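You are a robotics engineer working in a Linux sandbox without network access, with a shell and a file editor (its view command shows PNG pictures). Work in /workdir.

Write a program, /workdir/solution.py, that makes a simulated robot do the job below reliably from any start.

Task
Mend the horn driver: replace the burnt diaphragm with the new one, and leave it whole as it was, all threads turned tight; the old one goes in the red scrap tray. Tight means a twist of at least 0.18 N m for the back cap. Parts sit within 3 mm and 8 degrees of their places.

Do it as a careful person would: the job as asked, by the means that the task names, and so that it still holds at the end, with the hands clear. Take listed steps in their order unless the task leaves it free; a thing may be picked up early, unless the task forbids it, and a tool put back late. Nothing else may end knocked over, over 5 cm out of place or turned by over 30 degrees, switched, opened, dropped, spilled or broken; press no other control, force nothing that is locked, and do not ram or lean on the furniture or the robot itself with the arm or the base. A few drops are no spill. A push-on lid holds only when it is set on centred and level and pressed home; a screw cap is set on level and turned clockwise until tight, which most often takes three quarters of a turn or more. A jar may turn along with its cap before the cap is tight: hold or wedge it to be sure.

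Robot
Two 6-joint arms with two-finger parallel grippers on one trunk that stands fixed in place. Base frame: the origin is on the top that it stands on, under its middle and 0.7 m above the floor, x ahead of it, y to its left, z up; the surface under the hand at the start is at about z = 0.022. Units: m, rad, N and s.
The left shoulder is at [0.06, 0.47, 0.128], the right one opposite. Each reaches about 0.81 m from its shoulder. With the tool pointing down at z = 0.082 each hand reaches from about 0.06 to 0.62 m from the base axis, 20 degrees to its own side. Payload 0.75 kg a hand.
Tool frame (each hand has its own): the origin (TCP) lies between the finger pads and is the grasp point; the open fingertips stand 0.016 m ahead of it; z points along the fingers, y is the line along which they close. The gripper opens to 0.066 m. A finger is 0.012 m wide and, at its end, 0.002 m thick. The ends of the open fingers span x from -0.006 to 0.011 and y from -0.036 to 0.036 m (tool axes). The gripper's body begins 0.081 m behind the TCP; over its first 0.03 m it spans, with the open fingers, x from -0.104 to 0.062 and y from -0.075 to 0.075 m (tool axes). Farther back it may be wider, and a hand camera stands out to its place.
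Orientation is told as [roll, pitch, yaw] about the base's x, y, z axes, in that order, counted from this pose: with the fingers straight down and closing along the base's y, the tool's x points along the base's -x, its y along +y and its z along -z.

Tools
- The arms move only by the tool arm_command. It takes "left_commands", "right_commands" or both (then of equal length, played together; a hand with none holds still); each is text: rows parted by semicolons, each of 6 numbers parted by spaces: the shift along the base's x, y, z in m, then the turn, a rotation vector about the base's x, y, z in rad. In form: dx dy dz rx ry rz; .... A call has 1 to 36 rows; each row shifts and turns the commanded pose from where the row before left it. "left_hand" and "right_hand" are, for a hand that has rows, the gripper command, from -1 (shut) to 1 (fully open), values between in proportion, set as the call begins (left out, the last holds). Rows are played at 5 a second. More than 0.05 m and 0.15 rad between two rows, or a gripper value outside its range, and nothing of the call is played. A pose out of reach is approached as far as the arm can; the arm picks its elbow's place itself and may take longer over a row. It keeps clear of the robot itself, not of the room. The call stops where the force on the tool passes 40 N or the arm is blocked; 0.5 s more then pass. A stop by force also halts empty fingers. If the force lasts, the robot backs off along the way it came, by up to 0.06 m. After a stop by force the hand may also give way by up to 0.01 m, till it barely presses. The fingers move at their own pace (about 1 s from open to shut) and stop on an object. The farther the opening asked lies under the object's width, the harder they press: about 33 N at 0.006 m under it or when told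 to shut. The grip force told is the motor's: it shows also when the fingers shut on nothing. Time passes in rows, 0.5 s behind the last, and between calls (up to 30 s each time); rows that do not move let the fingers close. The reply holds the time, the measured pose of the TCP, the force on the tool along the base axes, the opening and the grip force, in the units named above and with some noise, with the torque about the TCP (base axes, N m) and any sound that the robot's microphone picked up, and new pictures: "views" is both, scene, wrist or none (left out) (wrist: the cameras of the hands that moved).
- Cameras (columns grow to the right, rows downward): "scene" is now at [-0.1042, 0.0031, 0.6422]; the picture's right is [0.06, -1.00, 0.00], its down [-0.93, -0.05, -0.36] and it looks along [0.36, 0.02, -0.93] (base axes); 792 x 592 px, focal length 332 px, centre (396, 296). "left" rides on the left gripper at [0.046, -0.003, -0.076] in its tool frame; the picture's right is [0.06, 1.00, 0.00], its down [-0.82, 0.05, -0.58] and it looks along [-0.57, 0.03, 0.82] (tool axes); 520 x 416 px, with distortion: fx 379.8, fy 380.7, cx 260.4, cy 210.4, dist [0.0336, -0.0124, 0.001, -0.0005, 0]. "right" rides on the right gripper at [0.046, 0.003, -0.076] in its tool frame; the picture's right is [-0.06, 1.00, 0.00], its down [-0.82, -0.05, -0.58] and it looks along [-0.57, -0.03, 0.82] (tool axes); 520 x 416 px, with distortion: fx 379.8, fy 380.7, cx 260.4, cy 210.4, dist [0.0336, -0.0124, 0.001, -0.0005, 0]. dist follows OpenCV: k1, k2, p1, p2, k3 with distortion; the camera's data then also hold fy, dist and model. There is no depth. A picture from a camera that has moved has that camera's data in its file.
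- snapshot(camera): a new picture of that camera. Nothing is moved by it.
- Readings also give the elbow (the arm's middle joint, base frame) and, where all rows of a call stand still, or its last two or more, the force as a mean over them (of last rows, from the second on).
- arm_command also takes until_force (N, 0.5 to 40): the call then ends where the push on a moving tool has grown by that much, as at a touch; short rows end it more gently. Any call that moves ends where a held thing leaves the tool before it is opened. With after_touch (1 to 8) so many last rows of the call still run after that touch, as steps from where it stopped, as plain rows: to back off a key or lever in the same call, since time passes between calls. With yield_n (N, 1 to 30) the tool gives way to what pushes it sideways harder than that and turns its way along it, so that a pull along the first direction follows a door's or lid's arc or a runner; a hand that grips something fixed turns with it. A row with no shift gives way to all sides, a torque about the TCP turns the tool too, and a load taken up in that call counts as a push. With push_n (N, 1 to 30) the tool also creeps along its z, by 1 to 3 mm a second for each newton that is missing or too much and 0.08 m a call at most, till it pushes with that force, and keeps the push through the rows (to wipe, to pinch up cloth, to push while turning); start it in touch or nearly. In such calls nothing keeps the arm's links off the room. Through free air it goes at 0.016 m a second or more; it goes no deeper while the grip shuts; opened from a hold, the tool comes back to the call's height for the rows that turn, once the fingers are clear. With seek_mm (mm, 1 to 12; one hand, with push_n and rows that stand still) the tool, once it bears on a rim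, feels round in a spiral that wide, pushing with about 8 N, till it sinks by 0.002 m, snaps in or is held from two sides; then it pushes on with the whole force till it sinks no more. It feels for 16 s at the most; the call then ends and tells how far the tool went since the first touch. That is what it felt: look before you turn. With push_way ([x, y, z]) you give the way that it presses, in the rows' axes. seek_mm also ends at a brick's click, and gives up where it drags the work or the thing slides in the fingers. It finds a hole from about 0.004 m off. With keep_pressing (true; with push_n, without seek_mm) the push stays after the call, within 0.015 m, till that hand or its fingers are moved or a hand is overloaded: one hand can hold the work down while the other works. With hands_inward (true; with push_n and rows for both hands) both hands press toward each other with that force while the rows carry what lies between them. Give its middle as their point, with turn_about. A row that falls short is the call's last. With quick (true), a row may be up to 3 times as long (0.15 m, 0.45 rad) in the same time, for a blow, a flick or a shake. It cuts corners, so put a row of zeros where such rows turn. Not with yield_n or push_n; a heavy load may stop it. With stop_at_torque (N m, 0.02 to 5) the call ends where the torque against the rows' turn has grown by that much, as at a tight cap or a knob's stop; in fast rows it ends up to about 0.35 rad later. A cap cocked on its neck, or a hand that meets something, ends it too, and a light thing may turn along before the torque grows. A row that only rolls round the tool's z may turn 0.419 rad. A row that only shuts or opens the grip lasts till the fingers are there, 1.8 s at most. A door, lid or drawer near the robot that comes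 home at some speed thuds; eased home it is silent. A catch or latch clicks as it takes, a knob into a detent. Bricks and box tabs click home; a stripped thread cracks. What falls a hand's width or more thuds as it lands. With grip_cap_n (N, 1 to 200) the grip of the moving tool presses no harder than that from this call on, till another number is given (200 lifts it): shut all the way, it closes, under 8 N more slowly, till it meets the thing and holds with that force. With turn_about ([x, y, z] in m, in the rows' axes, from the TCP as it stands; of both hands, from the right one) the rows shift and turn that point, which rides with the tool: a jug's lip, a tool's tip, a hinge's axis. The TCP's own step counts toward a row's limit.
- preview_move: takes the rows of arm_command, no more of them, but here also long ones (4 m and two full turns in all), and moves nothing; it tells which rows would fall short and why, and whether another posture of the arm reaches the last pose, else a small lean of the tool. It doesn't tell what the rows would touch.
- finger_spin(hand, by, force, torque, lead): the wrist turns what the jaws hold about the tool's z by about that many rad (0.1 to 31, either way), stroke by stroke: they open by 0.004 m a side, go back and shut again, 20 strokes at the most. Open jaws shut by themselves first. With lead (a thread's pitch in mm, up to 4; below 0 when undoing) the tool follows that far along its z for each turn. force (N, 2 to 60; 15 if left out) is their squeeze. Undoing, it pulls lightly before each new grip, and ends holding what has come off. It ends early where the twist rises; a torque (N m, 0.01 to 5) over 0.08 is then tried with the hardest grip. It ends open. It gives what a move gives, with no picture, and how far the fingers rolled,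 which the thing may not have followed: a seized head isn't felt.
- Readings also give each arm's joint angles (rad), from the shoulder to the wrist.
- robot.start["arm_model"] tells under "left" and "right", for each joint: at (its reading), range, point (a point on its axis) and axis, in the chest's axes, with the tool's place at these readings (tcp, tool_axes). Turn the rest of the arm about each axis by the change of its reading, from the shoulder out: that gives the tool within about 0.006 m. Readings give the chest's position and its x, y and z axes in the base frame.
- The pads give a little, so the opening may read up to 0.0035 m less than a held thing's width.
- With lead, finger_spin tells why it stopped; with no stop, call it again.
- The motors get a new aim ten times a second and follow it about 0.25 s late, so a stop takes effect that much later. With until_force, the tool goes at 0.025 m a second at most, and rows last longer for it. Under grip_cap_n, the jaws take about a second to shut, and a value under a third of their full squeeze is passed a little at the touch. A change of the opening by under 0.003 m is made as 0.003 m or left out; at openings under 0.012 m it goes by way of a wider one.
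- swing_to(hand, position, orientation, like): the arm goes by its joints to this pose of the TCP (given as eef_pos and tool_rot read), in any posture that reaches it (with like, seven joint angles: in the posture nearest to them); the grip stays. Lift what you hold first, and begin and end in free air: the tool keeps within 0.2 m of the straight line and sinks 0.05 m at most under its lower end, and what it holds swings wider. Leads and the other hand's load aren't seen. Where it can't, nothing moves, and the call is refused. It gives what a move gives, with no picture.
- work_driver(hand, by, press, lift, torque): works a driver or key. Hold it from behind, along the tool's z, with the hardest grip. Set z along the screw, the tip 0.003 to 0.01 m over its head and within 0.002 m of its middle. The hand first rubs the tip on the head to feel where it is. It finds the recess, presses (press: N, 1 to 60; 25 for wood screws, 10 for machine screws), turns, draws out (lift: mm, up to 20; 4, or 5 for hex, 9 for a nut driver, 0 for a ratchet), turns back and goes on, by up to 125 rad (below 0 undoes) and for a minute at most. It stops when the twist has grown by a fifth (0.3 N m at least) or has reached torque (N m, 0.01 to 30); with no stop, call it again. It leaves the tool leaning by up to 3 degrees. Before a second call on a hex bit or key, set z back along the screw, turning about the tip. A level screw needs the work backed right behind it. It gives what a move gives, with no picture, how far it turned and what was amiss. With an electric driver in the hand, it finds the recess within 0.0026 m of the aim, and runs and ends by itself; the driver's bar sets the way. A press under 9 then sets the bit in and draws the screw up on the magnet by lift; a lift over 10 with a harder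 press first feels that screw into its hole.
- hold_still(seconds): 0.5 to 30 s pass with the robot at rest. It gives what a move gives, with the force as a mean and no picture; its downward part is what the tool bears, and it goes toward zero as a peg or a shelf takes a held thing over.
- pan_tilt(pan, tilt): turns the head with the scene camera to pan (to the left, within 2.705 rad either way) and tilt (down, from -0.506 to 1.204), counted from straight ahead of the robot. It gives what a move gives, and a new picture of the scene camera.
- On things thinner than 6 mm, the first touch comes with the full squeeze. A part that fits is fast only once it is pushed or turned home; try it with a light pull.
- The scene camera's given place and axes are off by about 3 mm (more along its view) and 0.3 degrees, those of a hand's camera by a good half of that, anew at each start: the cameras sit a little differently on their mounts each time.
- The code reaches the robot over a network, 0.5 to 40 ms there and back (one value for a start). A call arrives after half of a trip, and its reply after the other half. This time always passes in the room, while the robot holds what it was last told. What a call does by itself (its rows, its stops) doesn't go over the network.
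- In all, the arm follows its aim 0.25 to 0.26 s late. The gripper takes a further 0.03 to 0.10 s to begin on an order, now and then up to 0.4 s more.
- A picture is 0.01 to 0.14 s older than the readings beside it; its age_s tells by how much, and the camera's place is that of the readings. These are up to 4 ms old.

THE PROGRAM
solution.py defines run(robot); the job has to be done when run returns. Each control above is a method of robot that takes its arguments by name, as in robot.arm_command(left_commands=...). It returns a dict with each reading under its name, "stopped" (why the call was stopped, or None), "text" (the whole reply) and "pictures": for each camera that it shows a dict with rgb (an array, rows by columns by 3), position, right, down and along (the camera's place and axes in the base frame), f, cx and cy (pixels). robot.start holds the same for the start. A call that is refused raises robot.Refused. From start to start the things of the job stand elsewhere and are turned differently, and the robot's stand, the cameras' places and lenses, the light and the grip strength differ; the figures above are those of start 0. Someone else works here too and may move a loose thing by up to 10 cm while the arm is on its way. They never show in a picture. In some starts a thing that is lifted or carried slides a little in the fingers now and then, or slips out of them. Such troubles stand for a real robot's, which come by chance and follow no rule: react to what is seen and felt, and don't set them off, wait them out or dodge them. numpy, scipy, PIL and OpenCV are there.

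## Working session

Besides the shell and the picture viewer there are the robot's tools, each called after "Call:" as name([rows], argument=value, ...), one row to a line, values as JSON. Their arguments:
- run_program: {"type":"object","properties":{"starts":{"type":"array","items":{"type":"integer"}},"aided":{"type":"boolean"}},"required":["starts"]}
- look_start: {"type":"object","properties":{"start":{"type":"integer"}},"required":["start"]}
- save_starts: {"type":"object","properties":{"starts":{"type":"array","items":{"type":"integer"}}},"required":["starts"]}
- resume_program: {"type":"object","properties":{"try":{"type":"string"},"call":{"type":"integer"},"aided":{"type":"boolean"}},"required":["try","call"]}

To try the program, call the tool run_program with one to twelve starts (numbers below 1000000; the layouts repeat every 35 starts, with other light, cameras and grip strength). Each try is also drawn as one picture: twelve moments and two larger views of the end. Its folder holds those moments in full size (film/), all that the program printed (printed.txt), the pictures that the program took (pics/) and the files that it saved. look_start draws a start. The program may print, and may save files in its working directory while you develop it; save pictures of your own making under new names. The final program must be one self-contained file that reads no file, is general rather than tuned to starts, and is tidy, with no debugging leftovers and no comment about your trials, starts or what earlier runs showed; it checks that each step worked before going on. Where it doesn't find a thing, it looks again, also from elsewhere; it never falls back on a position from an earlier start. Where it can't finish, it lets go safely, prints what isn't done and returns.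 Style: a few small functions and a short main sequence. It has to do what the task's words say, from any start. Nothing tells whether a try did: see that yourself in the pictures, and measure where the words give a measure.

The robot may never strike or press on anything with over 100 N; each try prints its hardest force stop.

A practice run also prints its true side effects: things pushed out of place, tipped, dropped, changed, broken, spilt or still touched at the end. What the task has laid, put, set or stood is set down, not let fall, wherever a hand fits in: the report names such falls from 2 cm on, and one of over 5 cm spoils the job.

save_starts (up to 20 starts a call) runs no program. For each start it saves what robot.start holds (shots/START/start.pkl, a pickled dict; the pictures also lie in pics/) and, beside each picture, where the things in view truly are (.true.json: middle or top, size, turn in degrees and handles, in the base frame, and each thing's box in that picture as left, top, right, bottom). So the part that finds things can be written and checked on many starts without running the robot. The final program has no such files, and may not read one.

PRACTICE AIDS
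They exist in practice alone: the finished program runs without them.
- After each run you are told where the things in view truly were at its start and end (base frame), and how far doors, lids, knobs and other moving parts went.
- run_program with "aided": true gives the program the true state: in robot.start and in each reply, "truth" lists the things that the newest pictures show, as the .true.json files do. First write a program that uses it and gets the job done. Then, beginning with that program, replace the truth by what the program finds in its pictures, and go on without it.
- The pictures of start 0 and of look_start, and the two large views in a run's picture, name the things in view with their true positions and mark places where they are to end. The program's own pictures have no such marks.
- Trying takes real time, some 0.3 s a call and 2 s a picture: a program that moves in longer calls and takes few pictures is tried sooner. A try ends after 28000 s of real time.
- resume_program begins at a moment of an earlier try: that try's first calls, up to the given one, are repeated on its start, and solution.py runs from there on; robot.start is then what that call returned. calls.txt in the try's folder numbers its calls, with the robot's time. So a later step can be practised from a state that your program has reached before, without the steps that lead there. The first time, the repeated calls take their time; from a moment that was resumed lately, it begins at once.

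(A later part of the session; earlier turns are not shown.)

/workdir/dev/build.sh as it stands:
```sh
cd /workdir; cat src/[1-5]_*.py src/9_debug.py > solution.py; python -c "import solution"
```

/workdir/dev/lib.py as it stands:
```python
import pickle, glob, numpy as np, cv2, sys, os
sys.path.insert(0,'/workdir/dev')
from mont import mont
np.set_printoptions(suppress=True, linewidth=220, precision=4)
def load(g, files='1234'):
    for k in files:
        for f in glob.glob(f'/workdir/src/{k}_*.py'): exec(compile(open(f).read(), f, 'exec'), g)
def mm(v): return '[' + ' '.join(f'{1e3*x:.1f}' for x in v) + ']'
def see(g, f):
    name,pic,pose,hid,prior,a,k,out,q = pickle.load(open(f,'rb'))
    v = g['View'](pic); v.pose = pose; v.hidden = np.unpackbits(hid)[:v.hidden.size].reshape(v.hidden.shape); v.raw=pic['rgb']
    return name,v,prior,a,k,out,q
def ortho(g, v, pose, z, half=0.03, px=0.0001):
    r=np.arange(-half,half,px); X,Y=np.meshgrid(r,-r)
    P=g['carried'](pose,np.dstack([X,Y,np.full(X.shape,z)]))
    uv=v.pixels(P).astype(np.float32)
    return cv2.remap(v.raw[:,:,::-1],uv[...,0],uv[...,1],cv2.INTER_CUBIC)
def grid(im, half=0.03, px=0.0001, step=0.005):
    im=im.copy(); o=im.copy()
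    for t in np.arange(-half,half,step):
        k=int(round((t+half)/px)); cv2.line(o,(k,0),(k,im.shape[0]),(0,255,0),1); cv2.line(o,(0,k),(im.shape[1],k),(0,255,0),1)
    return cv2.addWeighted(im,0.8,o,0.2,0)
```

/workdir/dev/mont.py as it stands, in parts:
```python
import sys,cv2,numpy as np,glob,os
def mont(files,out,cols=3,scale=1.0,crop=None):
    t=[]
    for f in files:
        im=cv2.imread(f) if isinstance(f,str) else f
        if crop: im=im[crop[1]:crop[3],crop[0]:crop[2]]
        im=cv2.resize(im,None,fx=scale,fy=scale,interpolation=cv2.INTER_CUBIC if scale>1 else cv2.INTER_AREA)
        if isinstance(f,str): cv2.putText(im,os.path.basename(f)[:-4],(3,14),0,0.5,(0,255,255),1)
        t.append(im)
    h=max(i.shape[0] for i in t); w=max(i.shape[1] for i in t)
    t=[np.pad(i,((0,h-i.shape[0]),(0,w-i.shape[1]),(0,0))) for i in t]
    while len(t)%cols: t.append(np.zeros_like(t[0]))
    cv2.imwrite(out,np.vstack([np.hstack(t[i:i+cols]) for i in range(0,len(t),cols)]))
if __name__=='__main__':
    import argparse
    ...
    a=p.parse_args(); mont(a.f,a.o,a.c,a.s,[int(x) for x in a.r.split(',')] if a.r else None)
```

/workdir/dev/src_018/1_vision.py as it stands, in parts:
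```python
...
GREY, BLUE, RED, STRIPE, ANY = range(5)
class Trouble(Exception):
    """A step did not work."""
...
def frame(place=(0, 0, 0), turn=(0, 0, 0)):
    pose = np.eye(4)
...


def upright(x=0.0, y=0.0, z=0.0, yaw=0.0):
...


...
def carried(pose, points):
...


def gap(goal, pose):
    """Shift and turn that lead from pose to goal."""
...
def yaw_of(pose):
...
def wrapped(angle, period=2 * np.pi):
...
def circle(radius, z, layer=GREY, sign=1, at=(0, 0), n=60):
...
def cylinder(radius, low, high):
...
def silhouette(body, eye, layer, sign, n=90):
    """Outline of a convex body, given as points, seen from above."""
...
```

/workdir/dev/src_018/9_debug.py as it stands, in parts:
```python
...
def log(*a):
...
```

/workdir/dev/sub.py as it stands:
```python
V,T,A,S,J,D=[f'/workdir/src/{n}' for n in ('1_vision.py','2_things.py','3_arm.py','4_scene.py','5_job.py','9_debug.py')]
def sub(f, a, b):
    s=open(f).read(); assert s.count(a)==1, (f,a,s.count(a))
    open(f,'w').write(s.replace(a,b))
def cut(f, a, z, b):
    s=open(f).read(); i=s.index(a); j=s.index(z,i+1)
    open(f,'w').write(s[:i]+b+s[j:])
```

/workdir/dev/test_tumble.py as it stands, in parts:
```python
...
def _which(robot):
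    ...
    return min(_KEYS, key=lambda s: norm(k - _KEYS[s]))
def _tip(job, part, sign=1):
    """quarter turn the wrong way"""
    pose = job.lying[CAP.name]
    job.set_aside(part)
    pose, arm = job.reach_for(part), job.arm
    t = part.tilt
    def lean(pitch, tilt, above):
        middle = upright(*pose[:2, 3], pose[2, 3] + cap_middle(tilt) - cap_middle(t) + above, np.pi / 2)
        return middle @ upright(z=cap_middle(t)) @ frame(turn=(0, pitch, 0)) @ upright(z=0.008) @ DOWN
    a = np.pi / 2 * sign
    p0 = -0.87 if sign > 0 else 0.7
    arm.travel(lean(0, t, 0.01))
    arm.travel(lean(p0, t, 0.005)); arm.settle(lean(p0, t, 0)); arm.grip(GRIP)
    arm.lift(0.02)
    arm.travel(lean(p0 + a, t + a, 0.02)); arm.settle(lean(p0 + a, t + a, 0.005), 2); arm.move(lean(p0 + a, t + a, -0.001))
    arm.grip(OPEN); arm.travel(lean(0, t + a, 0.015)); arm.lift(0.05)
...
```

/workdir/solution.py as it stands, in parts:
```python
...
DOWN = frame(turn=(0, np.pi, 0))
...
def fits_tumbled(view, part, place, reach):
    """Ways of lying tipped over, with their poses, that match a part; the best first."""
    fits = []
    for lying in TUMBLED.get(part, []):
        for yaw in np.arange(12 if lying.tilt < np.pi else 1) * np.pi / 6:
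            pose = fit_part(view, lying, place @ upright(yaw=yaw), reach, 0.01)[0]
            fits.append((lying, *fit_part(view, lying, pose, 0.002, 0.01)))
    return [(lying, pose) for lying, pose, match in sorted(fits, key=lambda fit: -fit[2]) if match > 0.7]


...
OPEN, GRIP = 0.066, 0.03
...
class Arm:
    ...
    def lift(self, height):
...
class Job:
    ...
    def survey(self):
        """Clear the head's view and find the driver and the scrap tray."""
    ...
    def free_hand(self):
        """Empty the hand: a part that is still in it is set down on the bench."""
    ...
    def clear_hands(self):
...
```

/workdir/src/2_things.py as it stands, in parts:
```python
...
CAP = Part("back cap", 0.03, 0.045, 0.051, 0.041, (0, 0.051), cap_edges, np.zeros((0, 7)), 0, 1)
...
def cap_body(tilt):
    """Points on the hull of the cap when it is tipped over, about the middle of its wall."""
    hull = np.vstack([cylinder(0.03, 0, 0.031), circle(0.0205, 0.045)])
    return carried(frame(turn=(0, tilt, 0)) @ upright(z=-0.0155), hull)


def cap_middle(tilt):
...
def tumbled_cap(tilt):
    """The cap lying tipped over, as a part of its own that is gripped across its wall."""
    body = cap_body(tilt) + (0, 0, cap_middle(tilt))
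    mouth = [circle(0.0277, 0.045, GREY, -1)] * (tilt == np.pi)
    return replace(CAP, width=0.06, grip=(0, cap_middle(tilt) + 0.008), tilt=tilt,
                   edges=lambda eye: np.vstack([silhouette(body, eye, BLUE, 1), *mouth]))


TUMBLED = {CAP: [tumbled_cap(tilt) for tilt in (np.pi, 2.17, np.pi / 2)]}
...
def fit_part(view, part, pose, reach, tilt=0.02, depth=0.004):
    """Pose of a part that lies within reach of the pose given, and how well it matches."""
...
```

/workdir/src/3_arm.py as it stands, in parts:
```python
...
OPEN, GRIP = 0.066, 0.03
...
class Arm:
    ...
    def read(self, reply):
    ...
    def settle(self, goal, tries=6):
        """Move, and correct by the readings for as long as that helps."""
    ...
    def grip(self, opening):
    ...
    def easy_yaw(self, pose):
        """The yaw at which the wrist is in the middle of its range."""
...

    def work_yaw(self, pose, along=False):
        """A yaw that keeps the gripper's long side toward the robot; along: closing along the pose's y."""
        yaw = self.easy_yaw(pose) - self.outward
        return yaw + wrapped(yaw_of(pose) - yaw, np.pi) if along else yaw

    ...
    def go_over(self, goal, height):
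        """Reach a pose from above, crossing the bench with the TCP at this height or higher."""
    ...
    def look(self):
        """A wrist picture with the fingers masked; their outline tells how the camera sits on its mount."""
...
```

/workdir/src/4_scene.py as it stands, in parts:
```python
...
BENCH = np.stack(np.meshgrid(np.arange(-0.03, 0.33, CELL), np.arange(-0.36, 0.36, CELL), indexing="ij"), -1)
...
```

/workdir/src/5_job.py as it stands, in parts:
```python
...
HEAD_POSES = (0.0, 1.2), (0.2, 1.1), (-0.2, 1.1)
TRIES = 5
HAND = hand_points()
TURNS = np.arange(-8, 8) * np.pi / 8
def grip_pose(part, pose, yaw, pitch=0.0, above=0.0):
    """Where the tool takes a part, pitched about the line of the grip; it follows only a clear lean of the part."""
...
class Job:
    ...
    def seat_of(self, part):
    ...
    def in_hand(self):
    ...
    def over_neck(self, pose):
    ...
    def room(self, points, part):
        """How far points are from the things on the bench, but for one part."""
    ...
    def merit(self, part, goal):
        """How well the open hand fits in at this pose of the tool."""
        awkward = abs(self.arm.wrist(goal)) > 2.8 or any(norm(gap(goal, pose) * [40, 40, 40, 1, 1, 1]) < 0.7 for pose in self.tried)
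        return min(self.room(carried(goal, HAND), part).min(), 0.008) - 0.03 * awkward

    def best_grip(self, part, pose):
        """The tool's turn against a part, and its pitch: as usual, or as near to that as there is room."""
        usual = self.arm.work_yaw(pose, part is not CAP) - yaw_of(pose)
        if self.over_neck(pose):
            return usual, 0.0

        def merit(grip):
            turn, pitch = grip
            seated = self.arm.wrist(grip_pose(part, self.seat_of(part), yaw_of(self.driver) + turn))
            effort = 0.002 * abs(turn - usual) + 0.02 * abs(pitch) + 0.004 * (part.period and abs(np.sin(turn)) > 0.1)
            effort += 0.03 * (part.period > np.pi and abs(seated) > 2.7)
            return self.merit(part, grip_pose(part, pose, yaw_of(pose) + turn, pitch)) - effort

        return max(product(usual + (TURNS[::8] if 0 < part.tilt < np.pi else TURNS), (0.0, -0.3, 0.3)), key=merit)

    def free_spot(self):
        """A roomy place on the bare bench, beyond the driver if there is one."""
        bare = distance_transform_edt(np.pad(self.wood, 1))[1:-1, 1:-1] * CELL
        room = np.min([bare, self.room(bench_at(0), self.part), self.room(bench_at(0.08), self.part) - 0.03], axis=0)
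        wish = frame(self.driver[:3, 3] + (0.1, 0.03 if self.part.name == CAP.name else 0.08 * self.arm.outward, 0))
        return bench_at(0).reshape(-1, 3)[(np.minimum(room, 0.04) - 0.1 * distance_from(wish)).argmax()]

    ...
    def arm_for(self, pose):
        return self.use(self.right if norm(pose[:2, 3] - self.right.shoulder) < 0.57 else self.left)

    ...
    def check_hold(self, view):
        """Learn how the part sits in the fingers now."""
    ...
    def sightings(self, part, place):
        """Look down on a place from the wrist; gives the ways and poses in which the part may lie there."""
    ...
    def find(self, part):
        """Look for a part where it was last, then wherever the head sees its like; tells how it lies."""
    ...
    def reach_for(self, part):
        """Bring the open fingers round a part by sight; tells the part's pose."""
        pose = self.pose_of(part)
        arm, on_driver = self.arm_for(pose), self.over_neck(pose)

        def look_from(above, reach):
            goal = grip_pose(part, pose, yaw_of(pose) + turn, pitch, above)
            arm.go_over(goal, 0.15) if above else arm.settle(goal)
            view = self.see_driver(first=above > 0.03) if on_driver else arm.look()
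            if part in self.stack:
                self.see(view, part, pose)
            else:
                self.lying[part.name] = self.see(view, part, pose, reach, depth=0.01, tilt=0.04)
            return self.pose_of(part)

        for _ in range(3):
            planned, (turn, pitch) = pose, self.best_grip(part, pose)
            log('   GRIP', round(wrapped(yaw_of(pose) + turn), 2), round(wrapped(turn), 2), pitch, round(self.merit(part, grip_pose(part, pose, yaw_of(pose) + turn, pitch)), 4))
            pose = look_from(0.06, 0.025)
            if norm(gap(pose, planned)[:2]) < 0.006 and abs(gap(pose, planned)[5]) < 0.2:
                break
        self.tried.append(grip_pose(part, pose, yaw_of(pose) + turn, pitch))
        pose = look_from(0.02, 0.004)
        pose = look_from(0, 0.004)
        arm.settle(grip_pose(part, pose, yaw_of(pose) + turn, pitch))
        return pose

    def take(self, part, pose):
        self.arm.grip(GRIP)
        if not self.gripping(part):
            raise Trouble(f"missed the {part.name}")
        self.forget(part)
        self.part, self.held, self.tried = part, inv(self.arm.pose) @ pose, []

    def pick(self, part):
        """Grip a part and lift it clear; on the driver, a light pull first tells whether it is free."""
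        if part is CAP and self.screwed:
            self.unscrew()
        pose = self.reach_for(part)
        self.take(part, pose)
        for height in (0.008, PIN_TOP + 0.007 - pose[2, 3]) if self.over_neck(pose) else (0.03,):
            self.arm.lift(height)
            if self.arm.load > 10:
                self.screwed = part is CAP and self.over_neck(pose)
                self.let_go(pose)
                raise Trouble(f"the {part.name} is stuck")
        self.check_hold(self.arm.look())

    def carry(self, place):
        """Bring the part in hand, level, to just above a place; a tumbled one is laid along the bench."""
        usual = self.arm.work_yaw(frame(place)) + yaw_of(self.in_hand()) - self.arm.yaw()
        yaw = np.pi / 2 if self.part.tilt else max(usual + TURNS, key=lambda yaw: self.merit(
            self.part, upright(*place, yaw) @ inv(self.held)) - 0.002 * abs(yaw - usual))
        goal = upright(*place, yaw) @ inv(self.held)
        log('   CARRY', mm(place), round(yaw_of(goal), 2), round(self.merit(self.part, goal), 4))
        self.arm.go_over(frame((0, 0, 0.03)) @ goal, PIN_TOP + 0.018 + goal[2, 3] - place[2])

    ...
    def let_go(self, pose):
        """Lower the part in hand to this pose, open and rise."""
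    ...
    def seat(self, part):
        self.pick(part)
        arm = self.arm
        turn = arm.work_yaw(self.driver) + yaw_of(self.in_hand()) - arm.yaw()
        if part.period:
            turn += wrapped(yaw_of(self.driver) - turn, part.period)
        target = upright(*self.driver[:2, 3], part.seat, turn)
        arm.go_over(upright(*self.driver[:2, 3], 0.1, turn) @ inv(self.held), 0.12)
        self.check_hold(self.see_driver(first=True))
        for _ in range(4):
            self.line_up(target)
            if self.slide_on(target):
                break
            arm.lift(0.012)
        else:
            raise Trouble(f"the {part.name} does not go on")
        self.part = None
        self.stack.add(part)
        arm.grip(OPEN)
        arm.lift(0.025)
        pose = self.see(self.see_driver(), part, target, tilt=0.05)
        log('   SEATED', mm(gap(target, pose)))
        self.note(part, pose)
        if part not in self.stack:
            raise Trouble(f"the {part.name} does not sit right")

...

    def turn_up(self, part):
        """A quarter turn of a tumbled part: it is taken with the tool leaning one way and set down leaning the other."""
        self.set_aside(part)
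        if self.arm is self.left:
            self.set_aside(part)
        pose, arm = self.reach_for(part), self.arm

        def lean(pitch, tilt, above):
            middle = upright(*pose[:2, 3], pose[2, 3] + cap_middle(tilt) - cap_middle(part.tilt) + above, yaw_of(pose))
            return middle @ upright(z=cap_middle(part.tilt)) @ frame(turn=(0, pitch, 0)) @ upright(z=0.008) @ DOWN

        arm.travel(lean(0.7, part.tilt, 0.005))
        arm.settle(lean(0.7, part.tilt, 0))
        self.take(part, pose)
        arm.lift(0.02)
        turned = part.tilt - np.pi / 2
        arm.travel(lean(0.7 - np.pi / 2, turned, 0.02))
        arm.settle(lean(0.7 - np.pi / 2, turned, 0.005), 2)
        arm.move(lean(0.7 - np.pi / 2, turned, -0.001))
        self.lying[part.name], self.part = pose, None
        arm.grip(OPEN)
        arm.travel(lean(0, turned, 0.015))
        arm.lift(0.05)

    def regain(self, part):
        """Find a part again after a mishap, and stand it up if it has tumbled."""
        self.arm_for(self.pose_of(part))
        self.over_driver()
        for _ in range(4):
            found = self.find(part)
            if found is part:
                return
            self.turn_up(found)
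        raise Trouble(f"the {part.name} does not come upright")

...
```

View /workdir/dev/z.png

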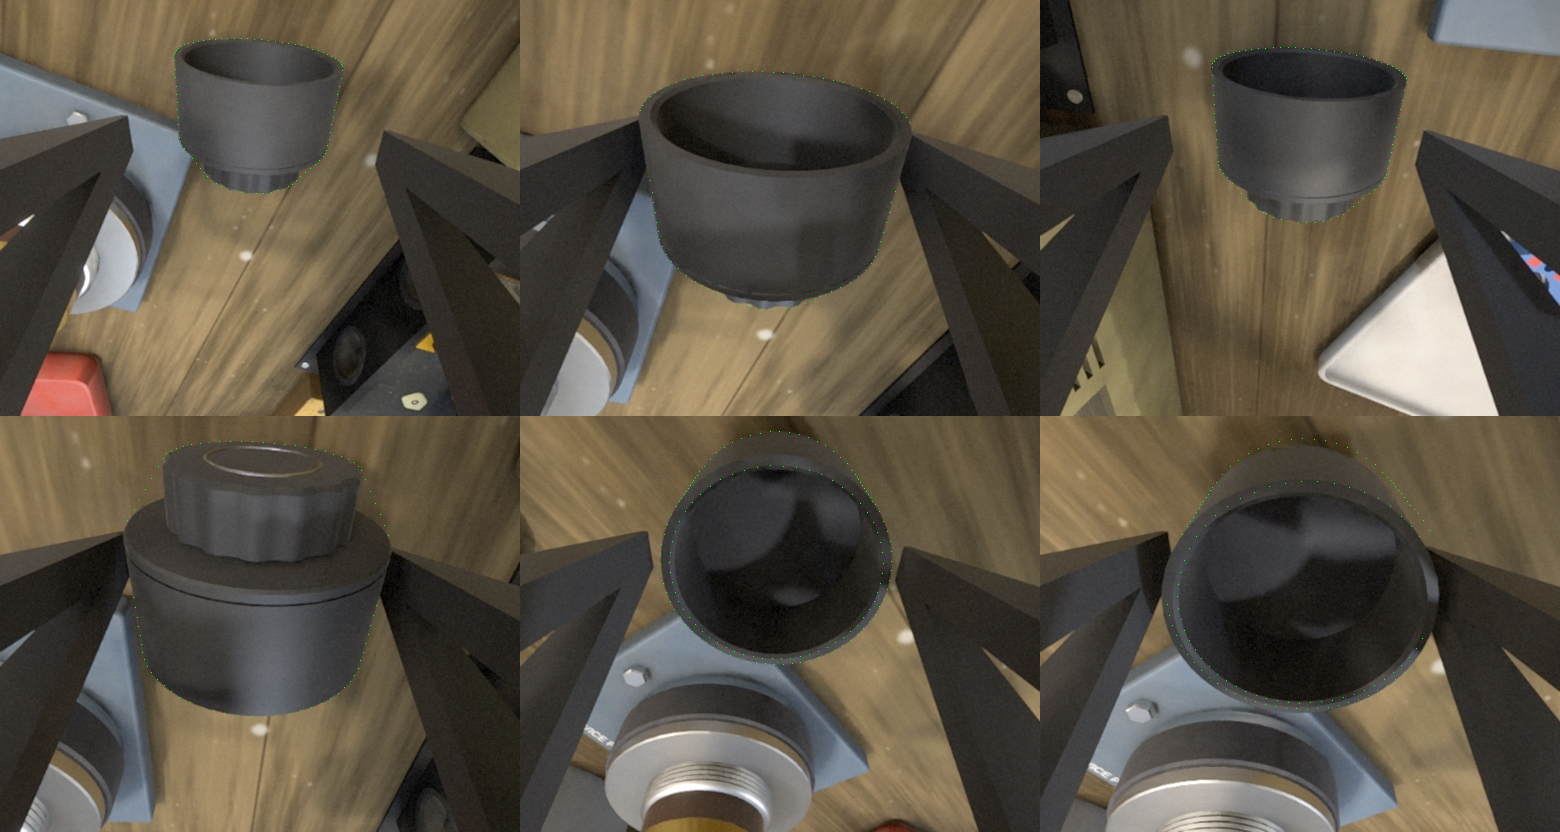

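```bash
cd /workdir; awk '/^ +334 see/{p=1} p' runs/019_start8/log.txt | head -20 | cut -c1-170; cd dev; python - <<'E'
from lib import *
load(globals())
name,v,prior,a,k,out,q=see(globals(),'/workdir/runs/019_start8/see342_bac.pkl')
P=TUMBLED[CAP][0]
for d in ([0,0,0],[0,0,.004],[0,0,-.004]):
  for tilt in (0.04,0.15):
    p,q=fit_part(v,P,frame(d)@prior,0.006,tilt=tilt,depth=0.01); p,q=fit_part(v,P,p,0.002,tilt=tilt,depth=0.01); print(mm(p[:3,3]),mm(p[:2,2]),q)
g=v.layers[BLUE]; cv2.imwrite('z.png',np.hstack([np.clip(128+200*g,0,255),np.clip(200*v.layers[GREY],0,255)*(1-0.5*v.hidden)]).astype(np.uint8))
model,rec=pickle.load(open(f'/workdir/runs/019_start1/rec.pkl','rb')); m=model['right']; P=np.array(m['point']); print(norm(P[3]-P[1]),norm(P[5]-P[3]),norm(m['tcp']-P[5]),m['tcp'])
E
```

```text
   334 see back cap3.141592653589793 q 0.91 [224.6 75.1 0.2] tilt[4.4 -4.5] yaw 0.889 moved [0.2 -2.2 1.2]
335 495s l d[0.4 -2.2 -39.0 1.4 2.6 -5.6] -> [226.8 71.7 57.7] [-45.2 -22.6] -2.25 F 0.9 -3.6 -0.3 Mz 0.04 w 0.0659 0.1 
336 496s l d[-0.3 1.0 0.0 4.8 1.8 0.3] -> [226.7 72.2 57.7] [-44.3 -24.6] -2.25 F 1.0 -3.3 -0.1 Mz -0.02 w 0.0659 0.0 
   miss [-0.2 0.6 0.2 0.2 -1.7 2.7] at [224.8 74.6 57.5]
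   337 see back cap3.141592653589793 q 0.76 [224.2 74.6 0.1] tilt[6.2 -6.3] yaw 0.889 moved [-0.3 -0.6 -0.1]
338 498s l d[-0.3 0.0 -19.9 -1.3 1.0 2.7] -> [225.6 74.0 36.9] [-41.9 -26.6] -2.248 F 1.6 -3.6 -1.2 Mz -0.03 w 0.0659 0.1 
339 500s l d[0.6 -1.6 1.3 -4.7 -1.9 0.0] -> [226.3 72.9 38.0] [-43.0 -23.1] -2.248 F 1.8 -3.0 -0.7 Mz 0.04 w 0.0659 0.0 
340 501s l d[-0.4 -0.2 0.0 0.0 0.0 -0.9] -> [226.1 73.3 38.2] [-43.5 -25.3] -2.248 F -0.3 0.0 -1.3 Mz -0.03 w 0.0659 0.0 
341 502s l d[0.0 -1.1 -0.0 -4.7 -1.7 -1.0] -> [225.8 72.6 38.3] [-42.4 -22.4] -2.248 F 0.7 -3.0 -0.4 Mz -0.03 w 0.0659 0.1 
   miss [0.4 -0.4 -0.5 2.4 -3.6 0.7] at [223.9 75.0 38.1]
   342 see back cap3.141592653589793 q 0.34 [225.0 74.5 0.0] tilt[26.5 -2.8] yaw 0.889 moved [0.8 -0.1 -0.1]
!! TROUBLE the back cap is not where it should be
## free_hand
343 504s l d[0.0 0.0 0.0 0.0 0.0 0.0] hand=1.00 -> [225.8 72.6 38.5] [-42.4 -22.4] -2.248 F 1.1 -2.7 -0.8 Mz 0.01 w 0.0659 0.1 
344 510s l d[0.0 0.0 121.8 0.0 0.0 0.0] -> [229.1 67.3 159.2] [-46.1 -20.7] -2.246 F 2.6 -5.1 0.8 Mz 0.01 w 0.0659 0.0 
345 512s l d[-57.2 190.3 101.0 -27.4 -15.4 679.5] -> [172.0 255.4 267.9] [-61.0 -17.8] -1.573 F 1.0 -3.4 2.5 Mz 0.01 w 0.0659 0.0 
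346 513s l d[0.9 -3.8 -2.1 5.8 4.3 -3.4] -> [171.9 255.5 267.9] [-63.0 -18.9] -1.571 F 0.0 1.1 0.8 Mz -0.02 w 0.0659 0.0 
[222.3 73.9 0.1] [88.0 3.0] 0.5234375
[224.3 73.9 -0.2] [40.8 12.0] 0.34375
[223.6 74.1 2.2] [16.1 -0.3] 0.4262295081967213
[223.6 74.2 2.4] [14.3 1.8] 0.4098360655737705
[223.4 74.5 -2.2] [14.3 -39.0] 0.5572519083969466
[223.4 74.5 -2.2] [15.0 -39.1] 0.5419847328244275
0.3058787504878363 0.30002119925098625 0.19971534743228925 [0.2904, -0.3016, 0.2115]
```

View /workdir/dev/z.png

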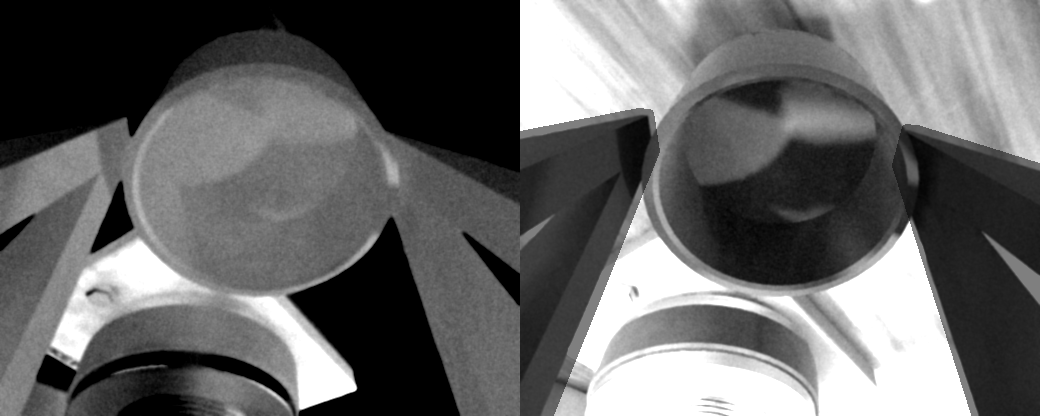

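```bash
cd /workdir/dev; cat > u4.py <<'E'
from lib import *
load(globals())
F={np.pi:[327,334,337,342],np.pi/2:[216,224,227,232,236,245,250,259,263,267,270,273,284,289]}
D={}
for t,ns in F.items():
    for n in ns:
        name,v,prior,a,k,out,q=see(globals(),f'/workdir/runs/019_start8/see{n}_bac.pkl')
        if n==216: continue
        if n==327: out=upright(0.2243,0.0774,-0.001,0.889)
        D[n]=(t,v,out)
def trial(R,h1,r2,h2,ri,rk):
    global cap_body
    def cap_body(tilt):
        hull=np.vstack([cylinder(R,0,h1),circle(r2,h2),circle(rk,0.045)])
        return carried(frame(turn=(0, tilt, 0)) @ upright(z=-0.0155), hull)
    qs=[]
    for n,(t,v,out) in D.items():
        body=cap_body(t)+(0,0,cap_middle(t)); mouth=[circle(ri,0.045,GREY,-1)]*(t==np.pi)
        P=replace(CAP,tilt=t,edges=lambda eye:np.vstack([silhouette(body,eye,BLUE,1),*mouth]))
        p,q=fit_part(v,P,out,0.003,0.04,0.01); qs.append(q)
    print((R,h1,r2,h2,ri,rk),np.round(qs,2),np.mean(qs).round(3))
for a in [(0.03,0.031,0.03,0.031,0.0277,0.0205),(0.03,0.028,0.03,0.028,0.0277,0.0205),(0.03,0.029,0.03,0.029,0.0277,0.0205),(0.03,0.027,0.029,0.031,0.0277,0.0205),(0.03,0.028,0.029,0.031,0.0272,0.0205),(0.03,0.028,0.029,0.031,0.0267,0.0205),(0.03,0.031,0.03,0.031,0.027,0.02),(0.03,0.030,0.03,0.03,0.0267,0.0195),(0.0305,0.031,0.03,0.031,0.0273,0.0205),(0.0305,0.028,0.0295,0.031,0.0273,0.0205)]: trial(*a)
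E
python u4.py
```

```text
(0.03, 0.031, 0.03, 0.031, 0.0277, 0.0205) [0.75 0.91 0.75 0.52 0.78 0.73 0.74 0.76 0.82 0.86 0.84 0.83 0.71 0.73 0.7  0.84 0.82] 0.77
(0.03, 0.028, 0.03, 0.028, 0.0277, 0.0205) [0.71 0.89 0.72 0.5  0.74 0.64 0.58 0.62 0.63 0.77 0.84 0.81 0.68 0.71 0.74 0.83 0.82] 0.72
(0.03, 0.029, 0.03, 0.029, 0.0277, 0.0205) [0.75 0.91 0.75 0.5  0.73 0.67 0.62 0.6  0.77 0.73 0.87 0.8  0.72 0.71 0.74 0.83 0.78] 0.734
(0.03, 0.027, 0.029, 0.031, 0.0277, 0.0205) [0.71 0.88 0.67 0.37 0.74 0.62 0.58 0.61 0.68 0.74 0.82 0.79 0.72 0.7  0.74 0.74 0.82] 0.703
(0.03, 0.028, 0.029, 0.031, 0.0272, 0.0205) [0.82 0.63 0.55 0.62 0.76 0.68 0.58 0.64 0.68 0.77 0.82 0.8  0.71 0.72 0.74 0.79 0.83] 0.714
(0.03, 0.028, 0.029, 0.031, 0.0267, 0.0205) [0.81 0.59 0.53 0.57 0.76 0.68 0.58 0.64 0.68 0.77 0.82 0.8  0.71 0.72 0.74 0.79 0.83] 0.706
(0.03, 0.031, 0.03, 0.031, 0.027, 0.02) [0.77 0.59 0.6  0.64 0.83 0.82 0.78 0.78 0.86 0.88 0.86 0.88 0.75 0.7  0.7  0.86 0.83] 0.772
(0.03, 0.03, 0.03, 0.03, 0.0267, 0.0195) [0.79 0.57 0.57 0.6  0.84 0.8  0.78 0.81 0.88 0.92 0.88 0.86 0.72 0.7  0.71 0.88 0.84] 0.773
(0.0305, 0.031, 0.03, 0.031, 0.0273, 0.0205) [0.8  0.54 0.57 0.58 0.81 0.78 0.78 0.8  0.9  0.89 0.87 0.89 0.71 0.71 0.67 0.84 0.87] 0.765
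(0.0305, 0.028, 0.0295, 0.031, 0.0273, 0.0205) [0.82 0.51 0.52 0.5  0.79 0.76 0.66 0.65 0.69 0.84 0.87 0.82 0.72 0.72 0.72 0.82 0.83] 0.721
```

```bash
cd /workdir/dev; cat > e4.py <<'E'
from sub import *
sub(T,'np.vstack([cylinder(0.03, 0, 0.031), circle(0.0205, 0.045)])','np.vstack([cylinder(0.03, 0, 0.031), circle(0.02, 0.045)])')
sub(T,'return replace(CAP, width=0.06,','return replace(CAP, height=body[:, 2].max(), width=0.06,')
sub(A,'''    def work_yaw(self''','''    def at_ease(self, pose):
        """Whether the arm reaches a pose with the wrist neither straight nor near a stop."""
        shoulder, elbow, wrist = np.array(self.model["point"])[[1, 3, 5]]
        x, y, z = carried(pose, (0, 0, -norm(self.model["tcp"] - wrist))) - shoulder - self.robot.start["chest position"]
        stretch = norm((x, y, z)) / (norm(elbow - shoulder) + norm(wrist - elbow))
        droop = np.arccos(min(stretch, 1)) - np.arctan2(z, np.hypot(x, y))
        bend = np.arccos(frame(turn=(0, 0, np.arctan2(y, x)))[:3, :3] @ (np.cos(droop), 0, -np.sin(droop)) @ pose[:3, 2])
        return stretch < 0.965 and 0.45 < bend < 2 and abs(self.wrist(pose)) < 2.8

    def work_yaw(self''')
sub(J,'''        awkward = abs(self.arm.wrist(goal)) > 2.8 or any(norm(gap(goal, pose) * [40, 40, 40, 1, 1, 1]) < 0.7 for pose in self.tried)
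        return min(self.room(carried(goal, HAND), part).min(), 0.008) - 0.03 * awkward
''','''        tried = any(norm(gap(goal, pose) * [40, 40, 40, 1, 1, 1]) < 0.7 for pose in self.tried)
        return min(self.room(carried(goal, HAND), part).min(), 0.008) - 0.02 * tried + self.arm.at_ease(goal)
''')
cut(J,'    def best_grip(','    def free_spot','''    def best_grip(self, part, pose):
        """The tool's turn against a part, and its pitch: as usual, or as near to that as there is room."""
        usual = self.arm.work_yaw(pose, part is not CAP) - yaw_of(pose)
        if self.over_neck(pose) and not part.tilt:
            return usual, 0.0
        on_side = 0 < part.tilt < np.pi
        usual, wind_up = usual * (not on_side), 0.3 if on_side else 0.6 * (part.tilt > 0)

        def merit(grip):
            turn, pitch = grip
            effort = 0.002 * abs(turn - usual) + 0.02 * abs(pitch - wind_up) + 0.004 * (part.period and abs(np.sin(turn)) > 0.1)
            if part.period > np.pi:
                effort -= self.arm.at_ease(grip_pose(part, self.seat_of(part), yaw_of(self.driver) + turn))
            return self.merit(part, grip_pose(part, pose, yaw_of(pose) + turn, pitch)) - effort

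        return max(product(usual + TURNS[::8 if on_side else 1], (wind_up, 0.0, -0.3, 0.3)), key=merit)

''')
sub(J,'''0.03 if self.part.name == CAP.name else''','''0.03 if self.part is CAP else''')
sub(J,'''        wish = frame(''','''        room[norm(BENCH - self.arm.shoulder, axis=-1) > REACH - 0.015] = -1
        wish = frame(''')
sub(J,'self.right.shoulder) < 0.57','self.right.shoulder) < REACH')
sub(J,'TRIES = 5\n','''REACH = 0.56                    # how far from its shoulder an arm works
TRIES = 5
''')
cut(J,'        for _ in range(3):\n            planned','    def take(self','''        clear = part.height - part.grip[1] + 0.029
        for _ in range(3):
            planned, (turn, pitch) = pose, self.best_grip(part, pose)
            log('   GRIP', round(wrapped(yaw_of(pose) + turn), 2), round(wrapped(turn), 2), pitch, round(self.merit(part, grip_pose(part, pose, yaw_of(pose) + turn, pitch)), 4))
            pose = look_from(clear + 0.04, 0.025)
            if norm(gap(pose, planned)[:2]) < 0.006 and abs(gap(pose, planned)[5]) < 0.2:
                break
        self.tried.append(grip_pose(part, pose, yaw_of(pose) + turn, pitch))
        for above in (clear, clear) if part.tilt else (clear, 0):
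            pose = look_from(above, 0.004)
        arm.settle(grip_pose(part, pose, yaw_of(pose) + turn, pitch))
        return pose

''')
sub(J,'first=above > 0.03','first=reach > 0.01')
sub(J,'''                raise Trouble(f"the {part.name} is stuck")
        self.check_hold(self.arm.look())
''','''                raise Trouble(f"the {part.name} is stuck")
        if not part.tilt:
            self.check_hold(self.arm.look())
''')
cut(J,'        """Bring the part in hand, level','        goal = upright(*place, yaw)','''        """Bring the part in hand, level, to just above a place, turned so that the hand has room there."""
        usual = self.arm.work_yaw(frame(place)) + yaw_of(self.in_hand()) - self.arm.yaw()
        yaw = max(usual + TURNS, key=lambda yaw: self.merit(self.part, upright(*place, yaw) @ inv(self.held)) - 0.002 * abs(yaw - usual))
''')
cut(J,'    def turn_up(','    def regain(','''    def turn_up(self, part):
        """Lean the tool with a tumbled cap and set it down as near to upright as there is room; from its rim it settles."""
        self.pick(part)
        arm, spot = self.arm, frame(self.free_spot())
        if part.tilt == np.pi:
            self.held = self.held @ upright(yaw=arm.yaw() - yaw_of(self.in_hand()))

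        def goal(tilt, yaw):
            middle = spot @ upright(z=cap_middle(tilt), yaw=yaw) @ frame(turn=(0, tilt - part.tilt, 0))
            return middle @ upright(z=-cap_middle(part.tilt)) @ inv(self.held)

        def merit(way):
            return self.merit(part, goal(*way)) - 0.01 * way[0] + (carried(goal(*way), HAND)[:, 2].min() > 0.01)

        sideways = arm.easy_yaw(spot) + TURNS[abs(np.sin(TURNS)) > 0.5]
        way = max(product((0.3, 0.55, np.pi / 2, part.tilt), sideways), key=merit)
        log('   TURN', mm(spot[:2, 3]), np.round(way, 2), merit(way))
        arm.go_over(frame((0, 0, 0.01)) @ goal(*way), 0.14)
        self.let_go(goal(*way) @ self.held)
        self.lying[part.name] = spot

''')
sub(J,'''        for _ in range(4):
            found = self.find(part)''','''        for _ in range(6):
            found = self.find(part)''')
E
python e4.py; sh build.sh; python -c "
import pickle; st=pickle.load(open('/workdir/shots/0/start.pkl','rb')); print([k for k in st])"; cat > u5.py <<'E'
from lib import *
load(globals())
fs=[f'/workdir/runs/019_start8/see{n}_bac.pkl' for n in (216,323,327)]
import re
for d in ('018_start23','018_start6','019_start1','019_start2','018_start7'):
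    t=open(f'/workdir/runs/{d}/log.txt').read()
    for m in re.finditer(r'## sightings[^\n]*\n(?:[^\n]*\n)*? +(\d+) see (\w\w\w)',t): fs.append(f'/workdir/runs/{d}/see{int(m[1]):03d}_{m[2]}.pkl')
for f in fs:
    name,v,prior,a,k,out,q=see(globals(),f)
    place=upright(*prior[:2,3],0.002,0.8); o=[]
    for lying in TUMBLED[CAP]:
        b=[]
        for yaw in np.arange(12 if lying.tilt<np.pi else 1)*np.pi/6:
            p=fit_part(v,lying,place@upright(yaw=yaw),0.035,0.01)[0]; p,q=fit_part(v,lying,p,0.002,0.01); b.append((round(q,2),round(yaw_of(p),1)))
        o.append([(float(x),float(y)) for x,y in sorted(b)[::-1][:3]])
    print(f[14:],name[:12],*o)
E
python u5.py
```

```text
['stopped', 'text', 'clock', 'left_eef_pos', 'left_tool_rot', 'left_contact_force', 'left_moment', 'left_gripper_width', 'left_grip_force', 'left_joint angles', 'left_elbow', 'right_eef_pos', 'right_tool_rot', 'right_contact_force', 'right_moment', 'right_gripper_width', 'right_grip_force', 'right_joint angles', 'right_elbow', 'chest position', 'chest axes', 'head pan, tilt', 'pictures', 'arm_model']
019_start8/see216_bac.pkl back cap1.57 [(0.23, 0.8)] [(0.42, -2.8), (0.37, -1.6), (0.34, 0.8)] [(0.72, -1.3), (0.38, 0.4), (0.36, 1.8)]
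019_start8/see323_bac.pkl back cap1.57 [(0.69, 0.8)] [(0.61, -1.8), (0.56, -1.8), (0.44, -2.8)] [(0.43, 0.2), (0.38, -1.5), (0.36, 0.8)]
019_start8/see327_bac.pkl back cap1.57 [(0.75, 0.8)] [(0.6, -1.6), (0.59, -1.6), (0.46, -2.3)] [(0.39, -2.9), (0.38, 0.9), (0.38, -1.4)]
018_start23/see095_dri.pkl driver [(0.23, 0.8)] [(0.32, 2.8), (0.32, 0.3), (0.31, -1.4)] [(0.39, 3.1), (0.27, 0.0), (0.24, -1.6)]
018_start23/see171_cla.pkl clamp ring [(0.19, 0.8)] [(0.37, -1.5), (0.27, -2.4), (0.24, 2.0)] [(0.31, 2.9), (0.3, 0.2), (0.28, 2.3)]
018_start23/see197_cla.pkl clamp ring [(0.16, 0.8)] [(0.35, -0.2), (0.32, 0.3), (0.31, 1.7)] [(0.28, 2.9), (0.24, 1.9), (0.23, -1.9)]
018_start6/see210_cla.pkl clamp ring [(0.22, 0.8)] [(0.35, 1.5), (0.32, 1.8), (0.3, -0.9)] [(0.34, 1.6), (0.3, -0.1), (0.29, 3.0)]
018_start6/see244_cla.pkl clamp ring [(0.24, 0.8)] [(0.42, -1.7), (0.26, 1.8), (0.24, 1.4)] [(0.3, 2.4), (0.3, -0.2), (0.28, -1.8)]
018_start6/see278_cla.pkl clamp ring [(0.2, 0.8)] [(0.31, -1.7), (0.28, -0.3), (0.27, 0.3)] [(0.29, -1.7), (0.27, -2.9), (0.26, 2.3)]
018_start6/see312_cla.pkl clamp ring [(0.23, 0.8)] [(0.38, -1.7), (0.29, -2.2), (0.23, -0.3)] [(0.28, -0.1), (0.28, -1.2), (0.27, 2.3)]
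019_start1/see168_bac.pkl back cap [(0.32, 0.8)] [(0.54, 2.1), (0.39, -2.4), (0.39, -2.9)] [(0.48, 2.2), (0.41, 2.7), (0.41, 1.5)]
019_start2/see166_bac.pkl back cap [(0.19, 0.8)] [(0.49, 1.2), (0.48, 1.5), (0.42, 2.6)] [(0.49, 2.3), (0.41, 2.8), (0.38, 2.0)]
018_start7/see079_dri.pkl driver [(0.19, 0.8)] [(0.43, -1.4), (0.33, 0.4), (0.31, -1.6)] [(0.38, 3.1), (0.29, 0.0), (0.27, -1.6)]
018_start7/see221_new.pkl new diaphrag [(0.15, 0.8)] [(0.41, 1.3), (0.29, -1.8), (0.29, -3.0)] [(0.31, -0.3), (0.29, -2.4), (0.27, 3.0)]
018_start7/see227_new.pkl new diaphrag [(0.17, 0.8)] [(0.31, -1.3), (0.3, -2.2), (0.29, -0.3)] [(0.29, 1.3), (0.28, -0.3), (0.27, -1.9)]
```

```bash
cd /workdir/dev; python - <<'E'
from sub import *
sub(T,'if match > 0.7]','if match > 0.62]')
s=open('test_tumble.py').read()
i=s.index('def _tip'); 
s=s[:i]+'''def _tip(job, part, flip=False):
    bg = job.best_grip
    if flip: job.best_grip = lambda p, pose: (np.pi, 0.0)
    try: job.pick(part)
    finally: job.best_grip = bg
    arm = job.arm
    goal = upright(0.24, job.driver[1, 3] - 0.11, 0.04, 0.0) @ frame(turn=(0, -1.05, 0)) @ DOWN
    arm.go_over(goal, 0.14)
    arm.grip(OPEN); job.lying[CAP.name], job.part = upright(*goal[:2, 3]), None
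    arm.lift(0.06)
def _run(robot):
    s = _which(robot); log('START', s)
    job = Job(robot)
    try:
        job.survey()
        _tip(job, CAP)
        job.survey()
        if s % 2 == 1:
            found = job.find(CAP); log('FOUND', found.tilt)
            if 0 < found.tilt < 3: _tip(job, found, True)
            job.survey()
    except Trouble as t:
        log('!! staging', t); job.free_hand(); job.survey()
    for _ in range(2):
        try:
            job.regain(CAP); log('UPRIGHT'); break
        except Trouble as t:
            log('!! TROUBLE', t); job.free_hand(); job.survey()
    job.clear_hands()
'''
open('test_tumble.py','w').write(s)
E
cd ..; cat src/[1-5]_*.py src/9_debug.py dev/keys.py dev/test_tumble.py > solution.py; python -c "import solution"
```

```text
(no output)
```

Call:
run_program(starts=[1,2,17], aided=true)

```text
start 1: the program ran to its end; ended at 502 s after 306 calls; force stops 0; side effects: none; picture: runs/020_start1/film.png
truly, at the start (base frame, m): new diaphragm middle [0.14, 0.127, 0.01], turned -118.0 degrees; back cap middle [0.14, -0.05, 0.067], turned -90.0 degrees; scrap top [0.098, -0.233, 0.004], turned -58.0 degrees; radio volume knob middle [0.341, 0.11, 0.106], turned to 0.0 degrees (shut 0.0, open 270.0); radio tuning knob middle [0.341, 0.133, 0.106], turned to 0.0 degrees (shut 0.0, open 270.0); radio tone knob middle [0.341, 0.156, 0.106], turned to 0.0 degrees (shut 0.0, open 270.0); amplifier board middle [0.356, -0.003, 0.066], turned -90.0 degrees; radio mode slider middle [0.34, 0.195, 0.104], slid to 0.0 (shut 0.0, open 0.012); blue amplifier lead middle [0.401, 0.009, 0.054]; three-inch woofer middle [0.399, -0.056, 0.067], turned -78.0 degrees; terminal tag middle [0.364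, -0.082, 0.051], turned -40.0 degrees; small transformer middle [0.468, -0.007, 0.063], turned -132.0 degrees; portable radio middle [0.365, 0.196, 0.057], turned -90.0 degrees; subwoofer cabinet middle [0.407, -0.373, 0.109], turned -54.0 degrees; square speaker box middle [0.405, -0.047, 0.026], turned -90.0 degrees; short cream wire middle [0.409, -0.099, 0.051], turned -90.0 degrees
truly, at the end (base frame, m): new diaphragm middle [0.14, 0.127, 0.01], turned -118.0 degrees; clamp ring middle [0.14, -0.05, 0.069], turned -90.0 degrees; back cap middle [0.226, -0.149, 0.023], turned -143.0 degrees; burnt diaphragm middle [0.14, -0.05, 0.059], turned -90.0 degrees; scrap top [0.098, -0.233, 0.004], turned -58.0 degrees; radio mode slider middle [0.34, 0.195, 0.104], slid to 0.0 (shut 0.0, open 0.012); radio tone knob middle [0.341, 0.156, 0.106], turned to 0.0 degrees (shut 0.0, open 270.0); red scrap tray middle [0.098, -0.233, 0.013], turned -58.0 degrees; radio tuning knob middle [0.341, 0.133, 0.106], turned to 0.0 degrees (shut 0.0, open 270.0); radio volume knob middle [0.341, 0.11, 0.106], turned to 0.0 degrees (shut 0.0, open 270.0); white parts tray middle [0.126, 0.177, 0.007], turned -118.0 degrees; black rubber strip middle [0.248, -0.349, 0.002], turned -89.0 degrees; pink repair ticket middle [0.29, -0.338, 0.001], its own corners [[0.301, -0.302, 0.0], [0.253, -0.337, 0.0], [0.279, -0.374, 0.0], [0.327, -0.339, 0.0]], 100% lying open; portable radio middle [0.365, 0.196, 0.057], turned -90.0 degrees; subwoofer cabinet middle [0.407, -0.373, 0.109], turned -54.0 degrees; horn driver magnet middle [0.14, -0.05, 0.036], turned -90.0 degrees
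truly, parts that move: radio volume knob turns from 0 (shut) to 270 (open) degrees: 0 at the start, 0 to 0 on the way, 0 at the end; radio tuning knob turns from 0 (shut) to 270 (open) degrees: 0 at the start, 0 to 0 on the way, 0 at the end; radio tone knob turns from 0 (shut) to 270 (open) degrees: 0 at the start, 0 to 0 on the way, 0 at the end; radio mode slider slides from 0 (shut) to 12 (open) mm: 0 at the start, 0 to 0 on the way, 0 at the end; right bench drawer slides from 0 (shut) to 280 (open) mm: 0 at the start, 0 to 0 on the way, 0 at the end

start 2: the program ran to its end; ended at 237 s after 144 calls; force stops 0; side effects: none; picture: runs/020_start2/film.png
truly, at the start (base frame, m): new diaphragm middle [0.175, 0.116, 0.01], turned -104.0 degrees; back cap middle [0.14, -0.05, 0.067], turned -90.0 degrees; scrap top [0.157, -0.252, 0.004], turned -98.0 degrees; new four-inch woofer middle [0.31, 0.45, 0.024], turned -90.0 degrees; insulating tape middle [0.43, 0.52, 0.01], turned -90.0 degrees; sanding block middle [0.45, 0.605, 0.015], turned 0.0 degrees; screw dish middle [0.29, 0.585, 0.01], turned -90.0 degrees; blue cable hank middle [0.433, 0.256, 0.062], turned -90.0 degrees; hand brush middle [0.615, 0.522, 0.039], turned -90.0 degrees; subwoofer cabinet middle [0.407, -0.373, 0.109], turned -54.0 degrees; radio cord middle [0.585, 0.384, 0.013]; portable radio middle [0.365, 0.196, 0.057], turned -90.0 degrees; black speaker wire middle [0.409, -0.242, 0.024]; red speaker wire middle [0.409, -0.246, 0.024]; radio tone knob middle [0.341, 0.156, 0.106], turned to 0.0 degrees (shut 0.0, open 270.0); radio plug middle [0.726, 0.45, 0.12], turned -90.0 degrees
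truly, at the end (base frame, m): new diaphragm middle [0.175, 0.116, 0.01], turned -104.0 degrees; clamp ring middle [0.14, -0.05, 0.069], turned -90.0 degrees; back cap middle [0.217, -0.13, 0.029], turned 73.0 degrees; burnt diaphragm middle [0.14, -0.05, 0.059], turned -90.0 degrees; scrap top [0.157, -0.252, 0.004], turned -98.0 degrees; red scrap tray middle [0.157, -0.252, 0.013], turned -98.0 degrees; radio tone knob middle [0.341, 0.156, 0.106], turned to 0.0 degrees (shut 0.0, open 270.0); radio tuning knob middle [0.341, 0.133, 0.106], turned to 0.0 degrees (shut 0.0, open 270.0); white parts tray middle [0.15, 0.161, 0.007], turned -104.0 degrees; radio volume knob middle [0.341, 0.11, 0.106], turned to 0.0 degrees (shut 0.0, open 270.0); black rubber strip middle [0.248, -0.349, 0.002], turned -89.0 degrees; pink repair ticket middle [0.29, -0.338, 0.001], its own corners [[0.301, -0.302, 0.0], [0.252, -0.337, 0.0], [0.279, -0.374, 0.0], [0.327, -0.339, 0.0]], 100% lying open; portable radio middle [0.365, 0.196, 0.057], turned -90.0 degrees; subwoofer cabinet middle [0.407, -0.373, 0.109], turned -54.0 degrees; horn driver magnet middle [0.14, -0.05, 0.036], turned -90.0 degrees; blue cable hank middle [0.433, 0.256, 0.062], turned -90.0 degrees
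truly, parts that move: radio tone knob turns from 0 (shut) to 270 (open) degrees: 0 at the start, 0 to 0 on the way, 0 at the end; radio tuning knob turns from 0 (shut) to 270 (open) degrees: 0 at the start, 0 to 0 on the way, 0 at the end; radio volume knob turns from 0 (shut) to 270 (open) degrees: 0 at the start, 0 to 0 on the way, 0 at the end; right bench drawer slides from 0 (shut) to 280 (open) mm: 0 at the start, 0 to 0 on the way, 0 at the end

start 17: the program ran to its end; ended at 211 s after 132 calls; force stops 0; side effects: none; picture: runs/020_start17/film.png
truly, at the start (base frame, m): new diaphragm middle [0.11, 0.187, 0.01], turned -108.0 degrees; back cap middle [0.14, 0.0, 0.067], turned -90.0 degrees; scrap top [0.077, -0.145, 0.004], turned -100.0 degrees; radio tone knob middle [0.341, 0.206, 0.106], turned to 0.0 degrees (shut 0.0, open 270.0); radio tuning knob middle [0.341, 0.183, 0.106], turned to 0.0 degrees (shut 0.0, open 270.0); radio volume knob middle [0.341, 0.16, 0.106], turned to 0.0 degrees (shut 0.0, open 270.0); portable radio middle [0.365, 0.246, 0.057], turned -90.0 degrees; blue cable hank middle [0.433, 0.306, 0.062], turned -90.0 degrees; terminal tag middle [0.364, -0.032, 0.051], turned -40.0 degrees; three-inch woofer middle [0.399, -0.006, 0.067], turned -78.0 degrees; short cream wire middle [0.409, -0.049, 0.051], turned -90.0 degrees; amplifier board middle [0.356, 0.047, 0.066], turned -90.0 degrees; blue amplifier lead middle [0.401, 0.059, 0.054]; black speaker wire middle [0.409, -0.192, 0.024]; red speaker wire middle [0.409, -0.196, 0.024]; square speaker box middle [0.405, 0.003, 0.026], turned -90.0 degrees
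truly, at the end (base frame, m): new diaphragm middle [0.11, 0.187, 0.01], turned -108.0 degrees; clamp ring middle [0.14, 0.0, 0.069], turned -90.0 degrees; back cap middle [0.222, 0.047, 0.023], turned -6.0 degrees; burnt diaphragm middle [0.14, 0.0, 0.059], turned -90.0 degrees; scrap top [0.079, -0.147, 0.004], turned -101.0 degrees; radio tone knob middle [0.341, 0.206, 0.106], turned to 0.0 degrees (shut 0.0, open 270.0); radio tuning knob middle [0.341, 0.183, 0.106], turned to 0.0 degrees (shut 0.0, open 270.0); radio volume knob middle [0.341, 0.16, 0.106], turned to 0.0 degrees (shut 0.0, open 270.0); white parts tray middle [0.089, 0.234, 0.007], turned -108.0 degrees; black rubber strip middle [0.248, -0.299, 0.002], turned -89.0 degrees; portable radio middle [0.365, 0.246, 0.057], turned -90.0 degrees; pink repair ticket middle [0.29, -0.288, 0.001], its own corners [[0.301, -0.252, 0.0], [0.252, -0.287, 0.0], [0.279, -0.324, 0.0], [0.327, -0.289, 0.0]], 100% lying open; red scrap tray middle [0.079, -0.147, 0.013], turned -101.0 degrees; subwoofer cabinet middle [0.407, -0.323, 0.109], turned -54.0 degrees; blue cable hank middle [0.433, 0.306, 0.062], turned -90.0 degrees; amplifier board middle [0.356, 0.047, 0.066], turned -90.0 degrees
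truly, parts that move: radio tone knob turns from 0 (shut) to 270 (open) degrees: 0 at the start, 0 to 0 on the way, 0 at the end; radio tuning knob turns from 0 (shut) to 270 (open) degrees: 0 at the start, 0 to 0 on the way, 0 at the end; radio volume knob turns from 0 (shut) to 270 (open) degrees: 0 at the start, 0 to 0 on the way, 0 at the end; right bench drawer slides from 0 (shut) to 280 (open) mm: 0 at the start, 0 to 0 on the way, 0 at the end
```

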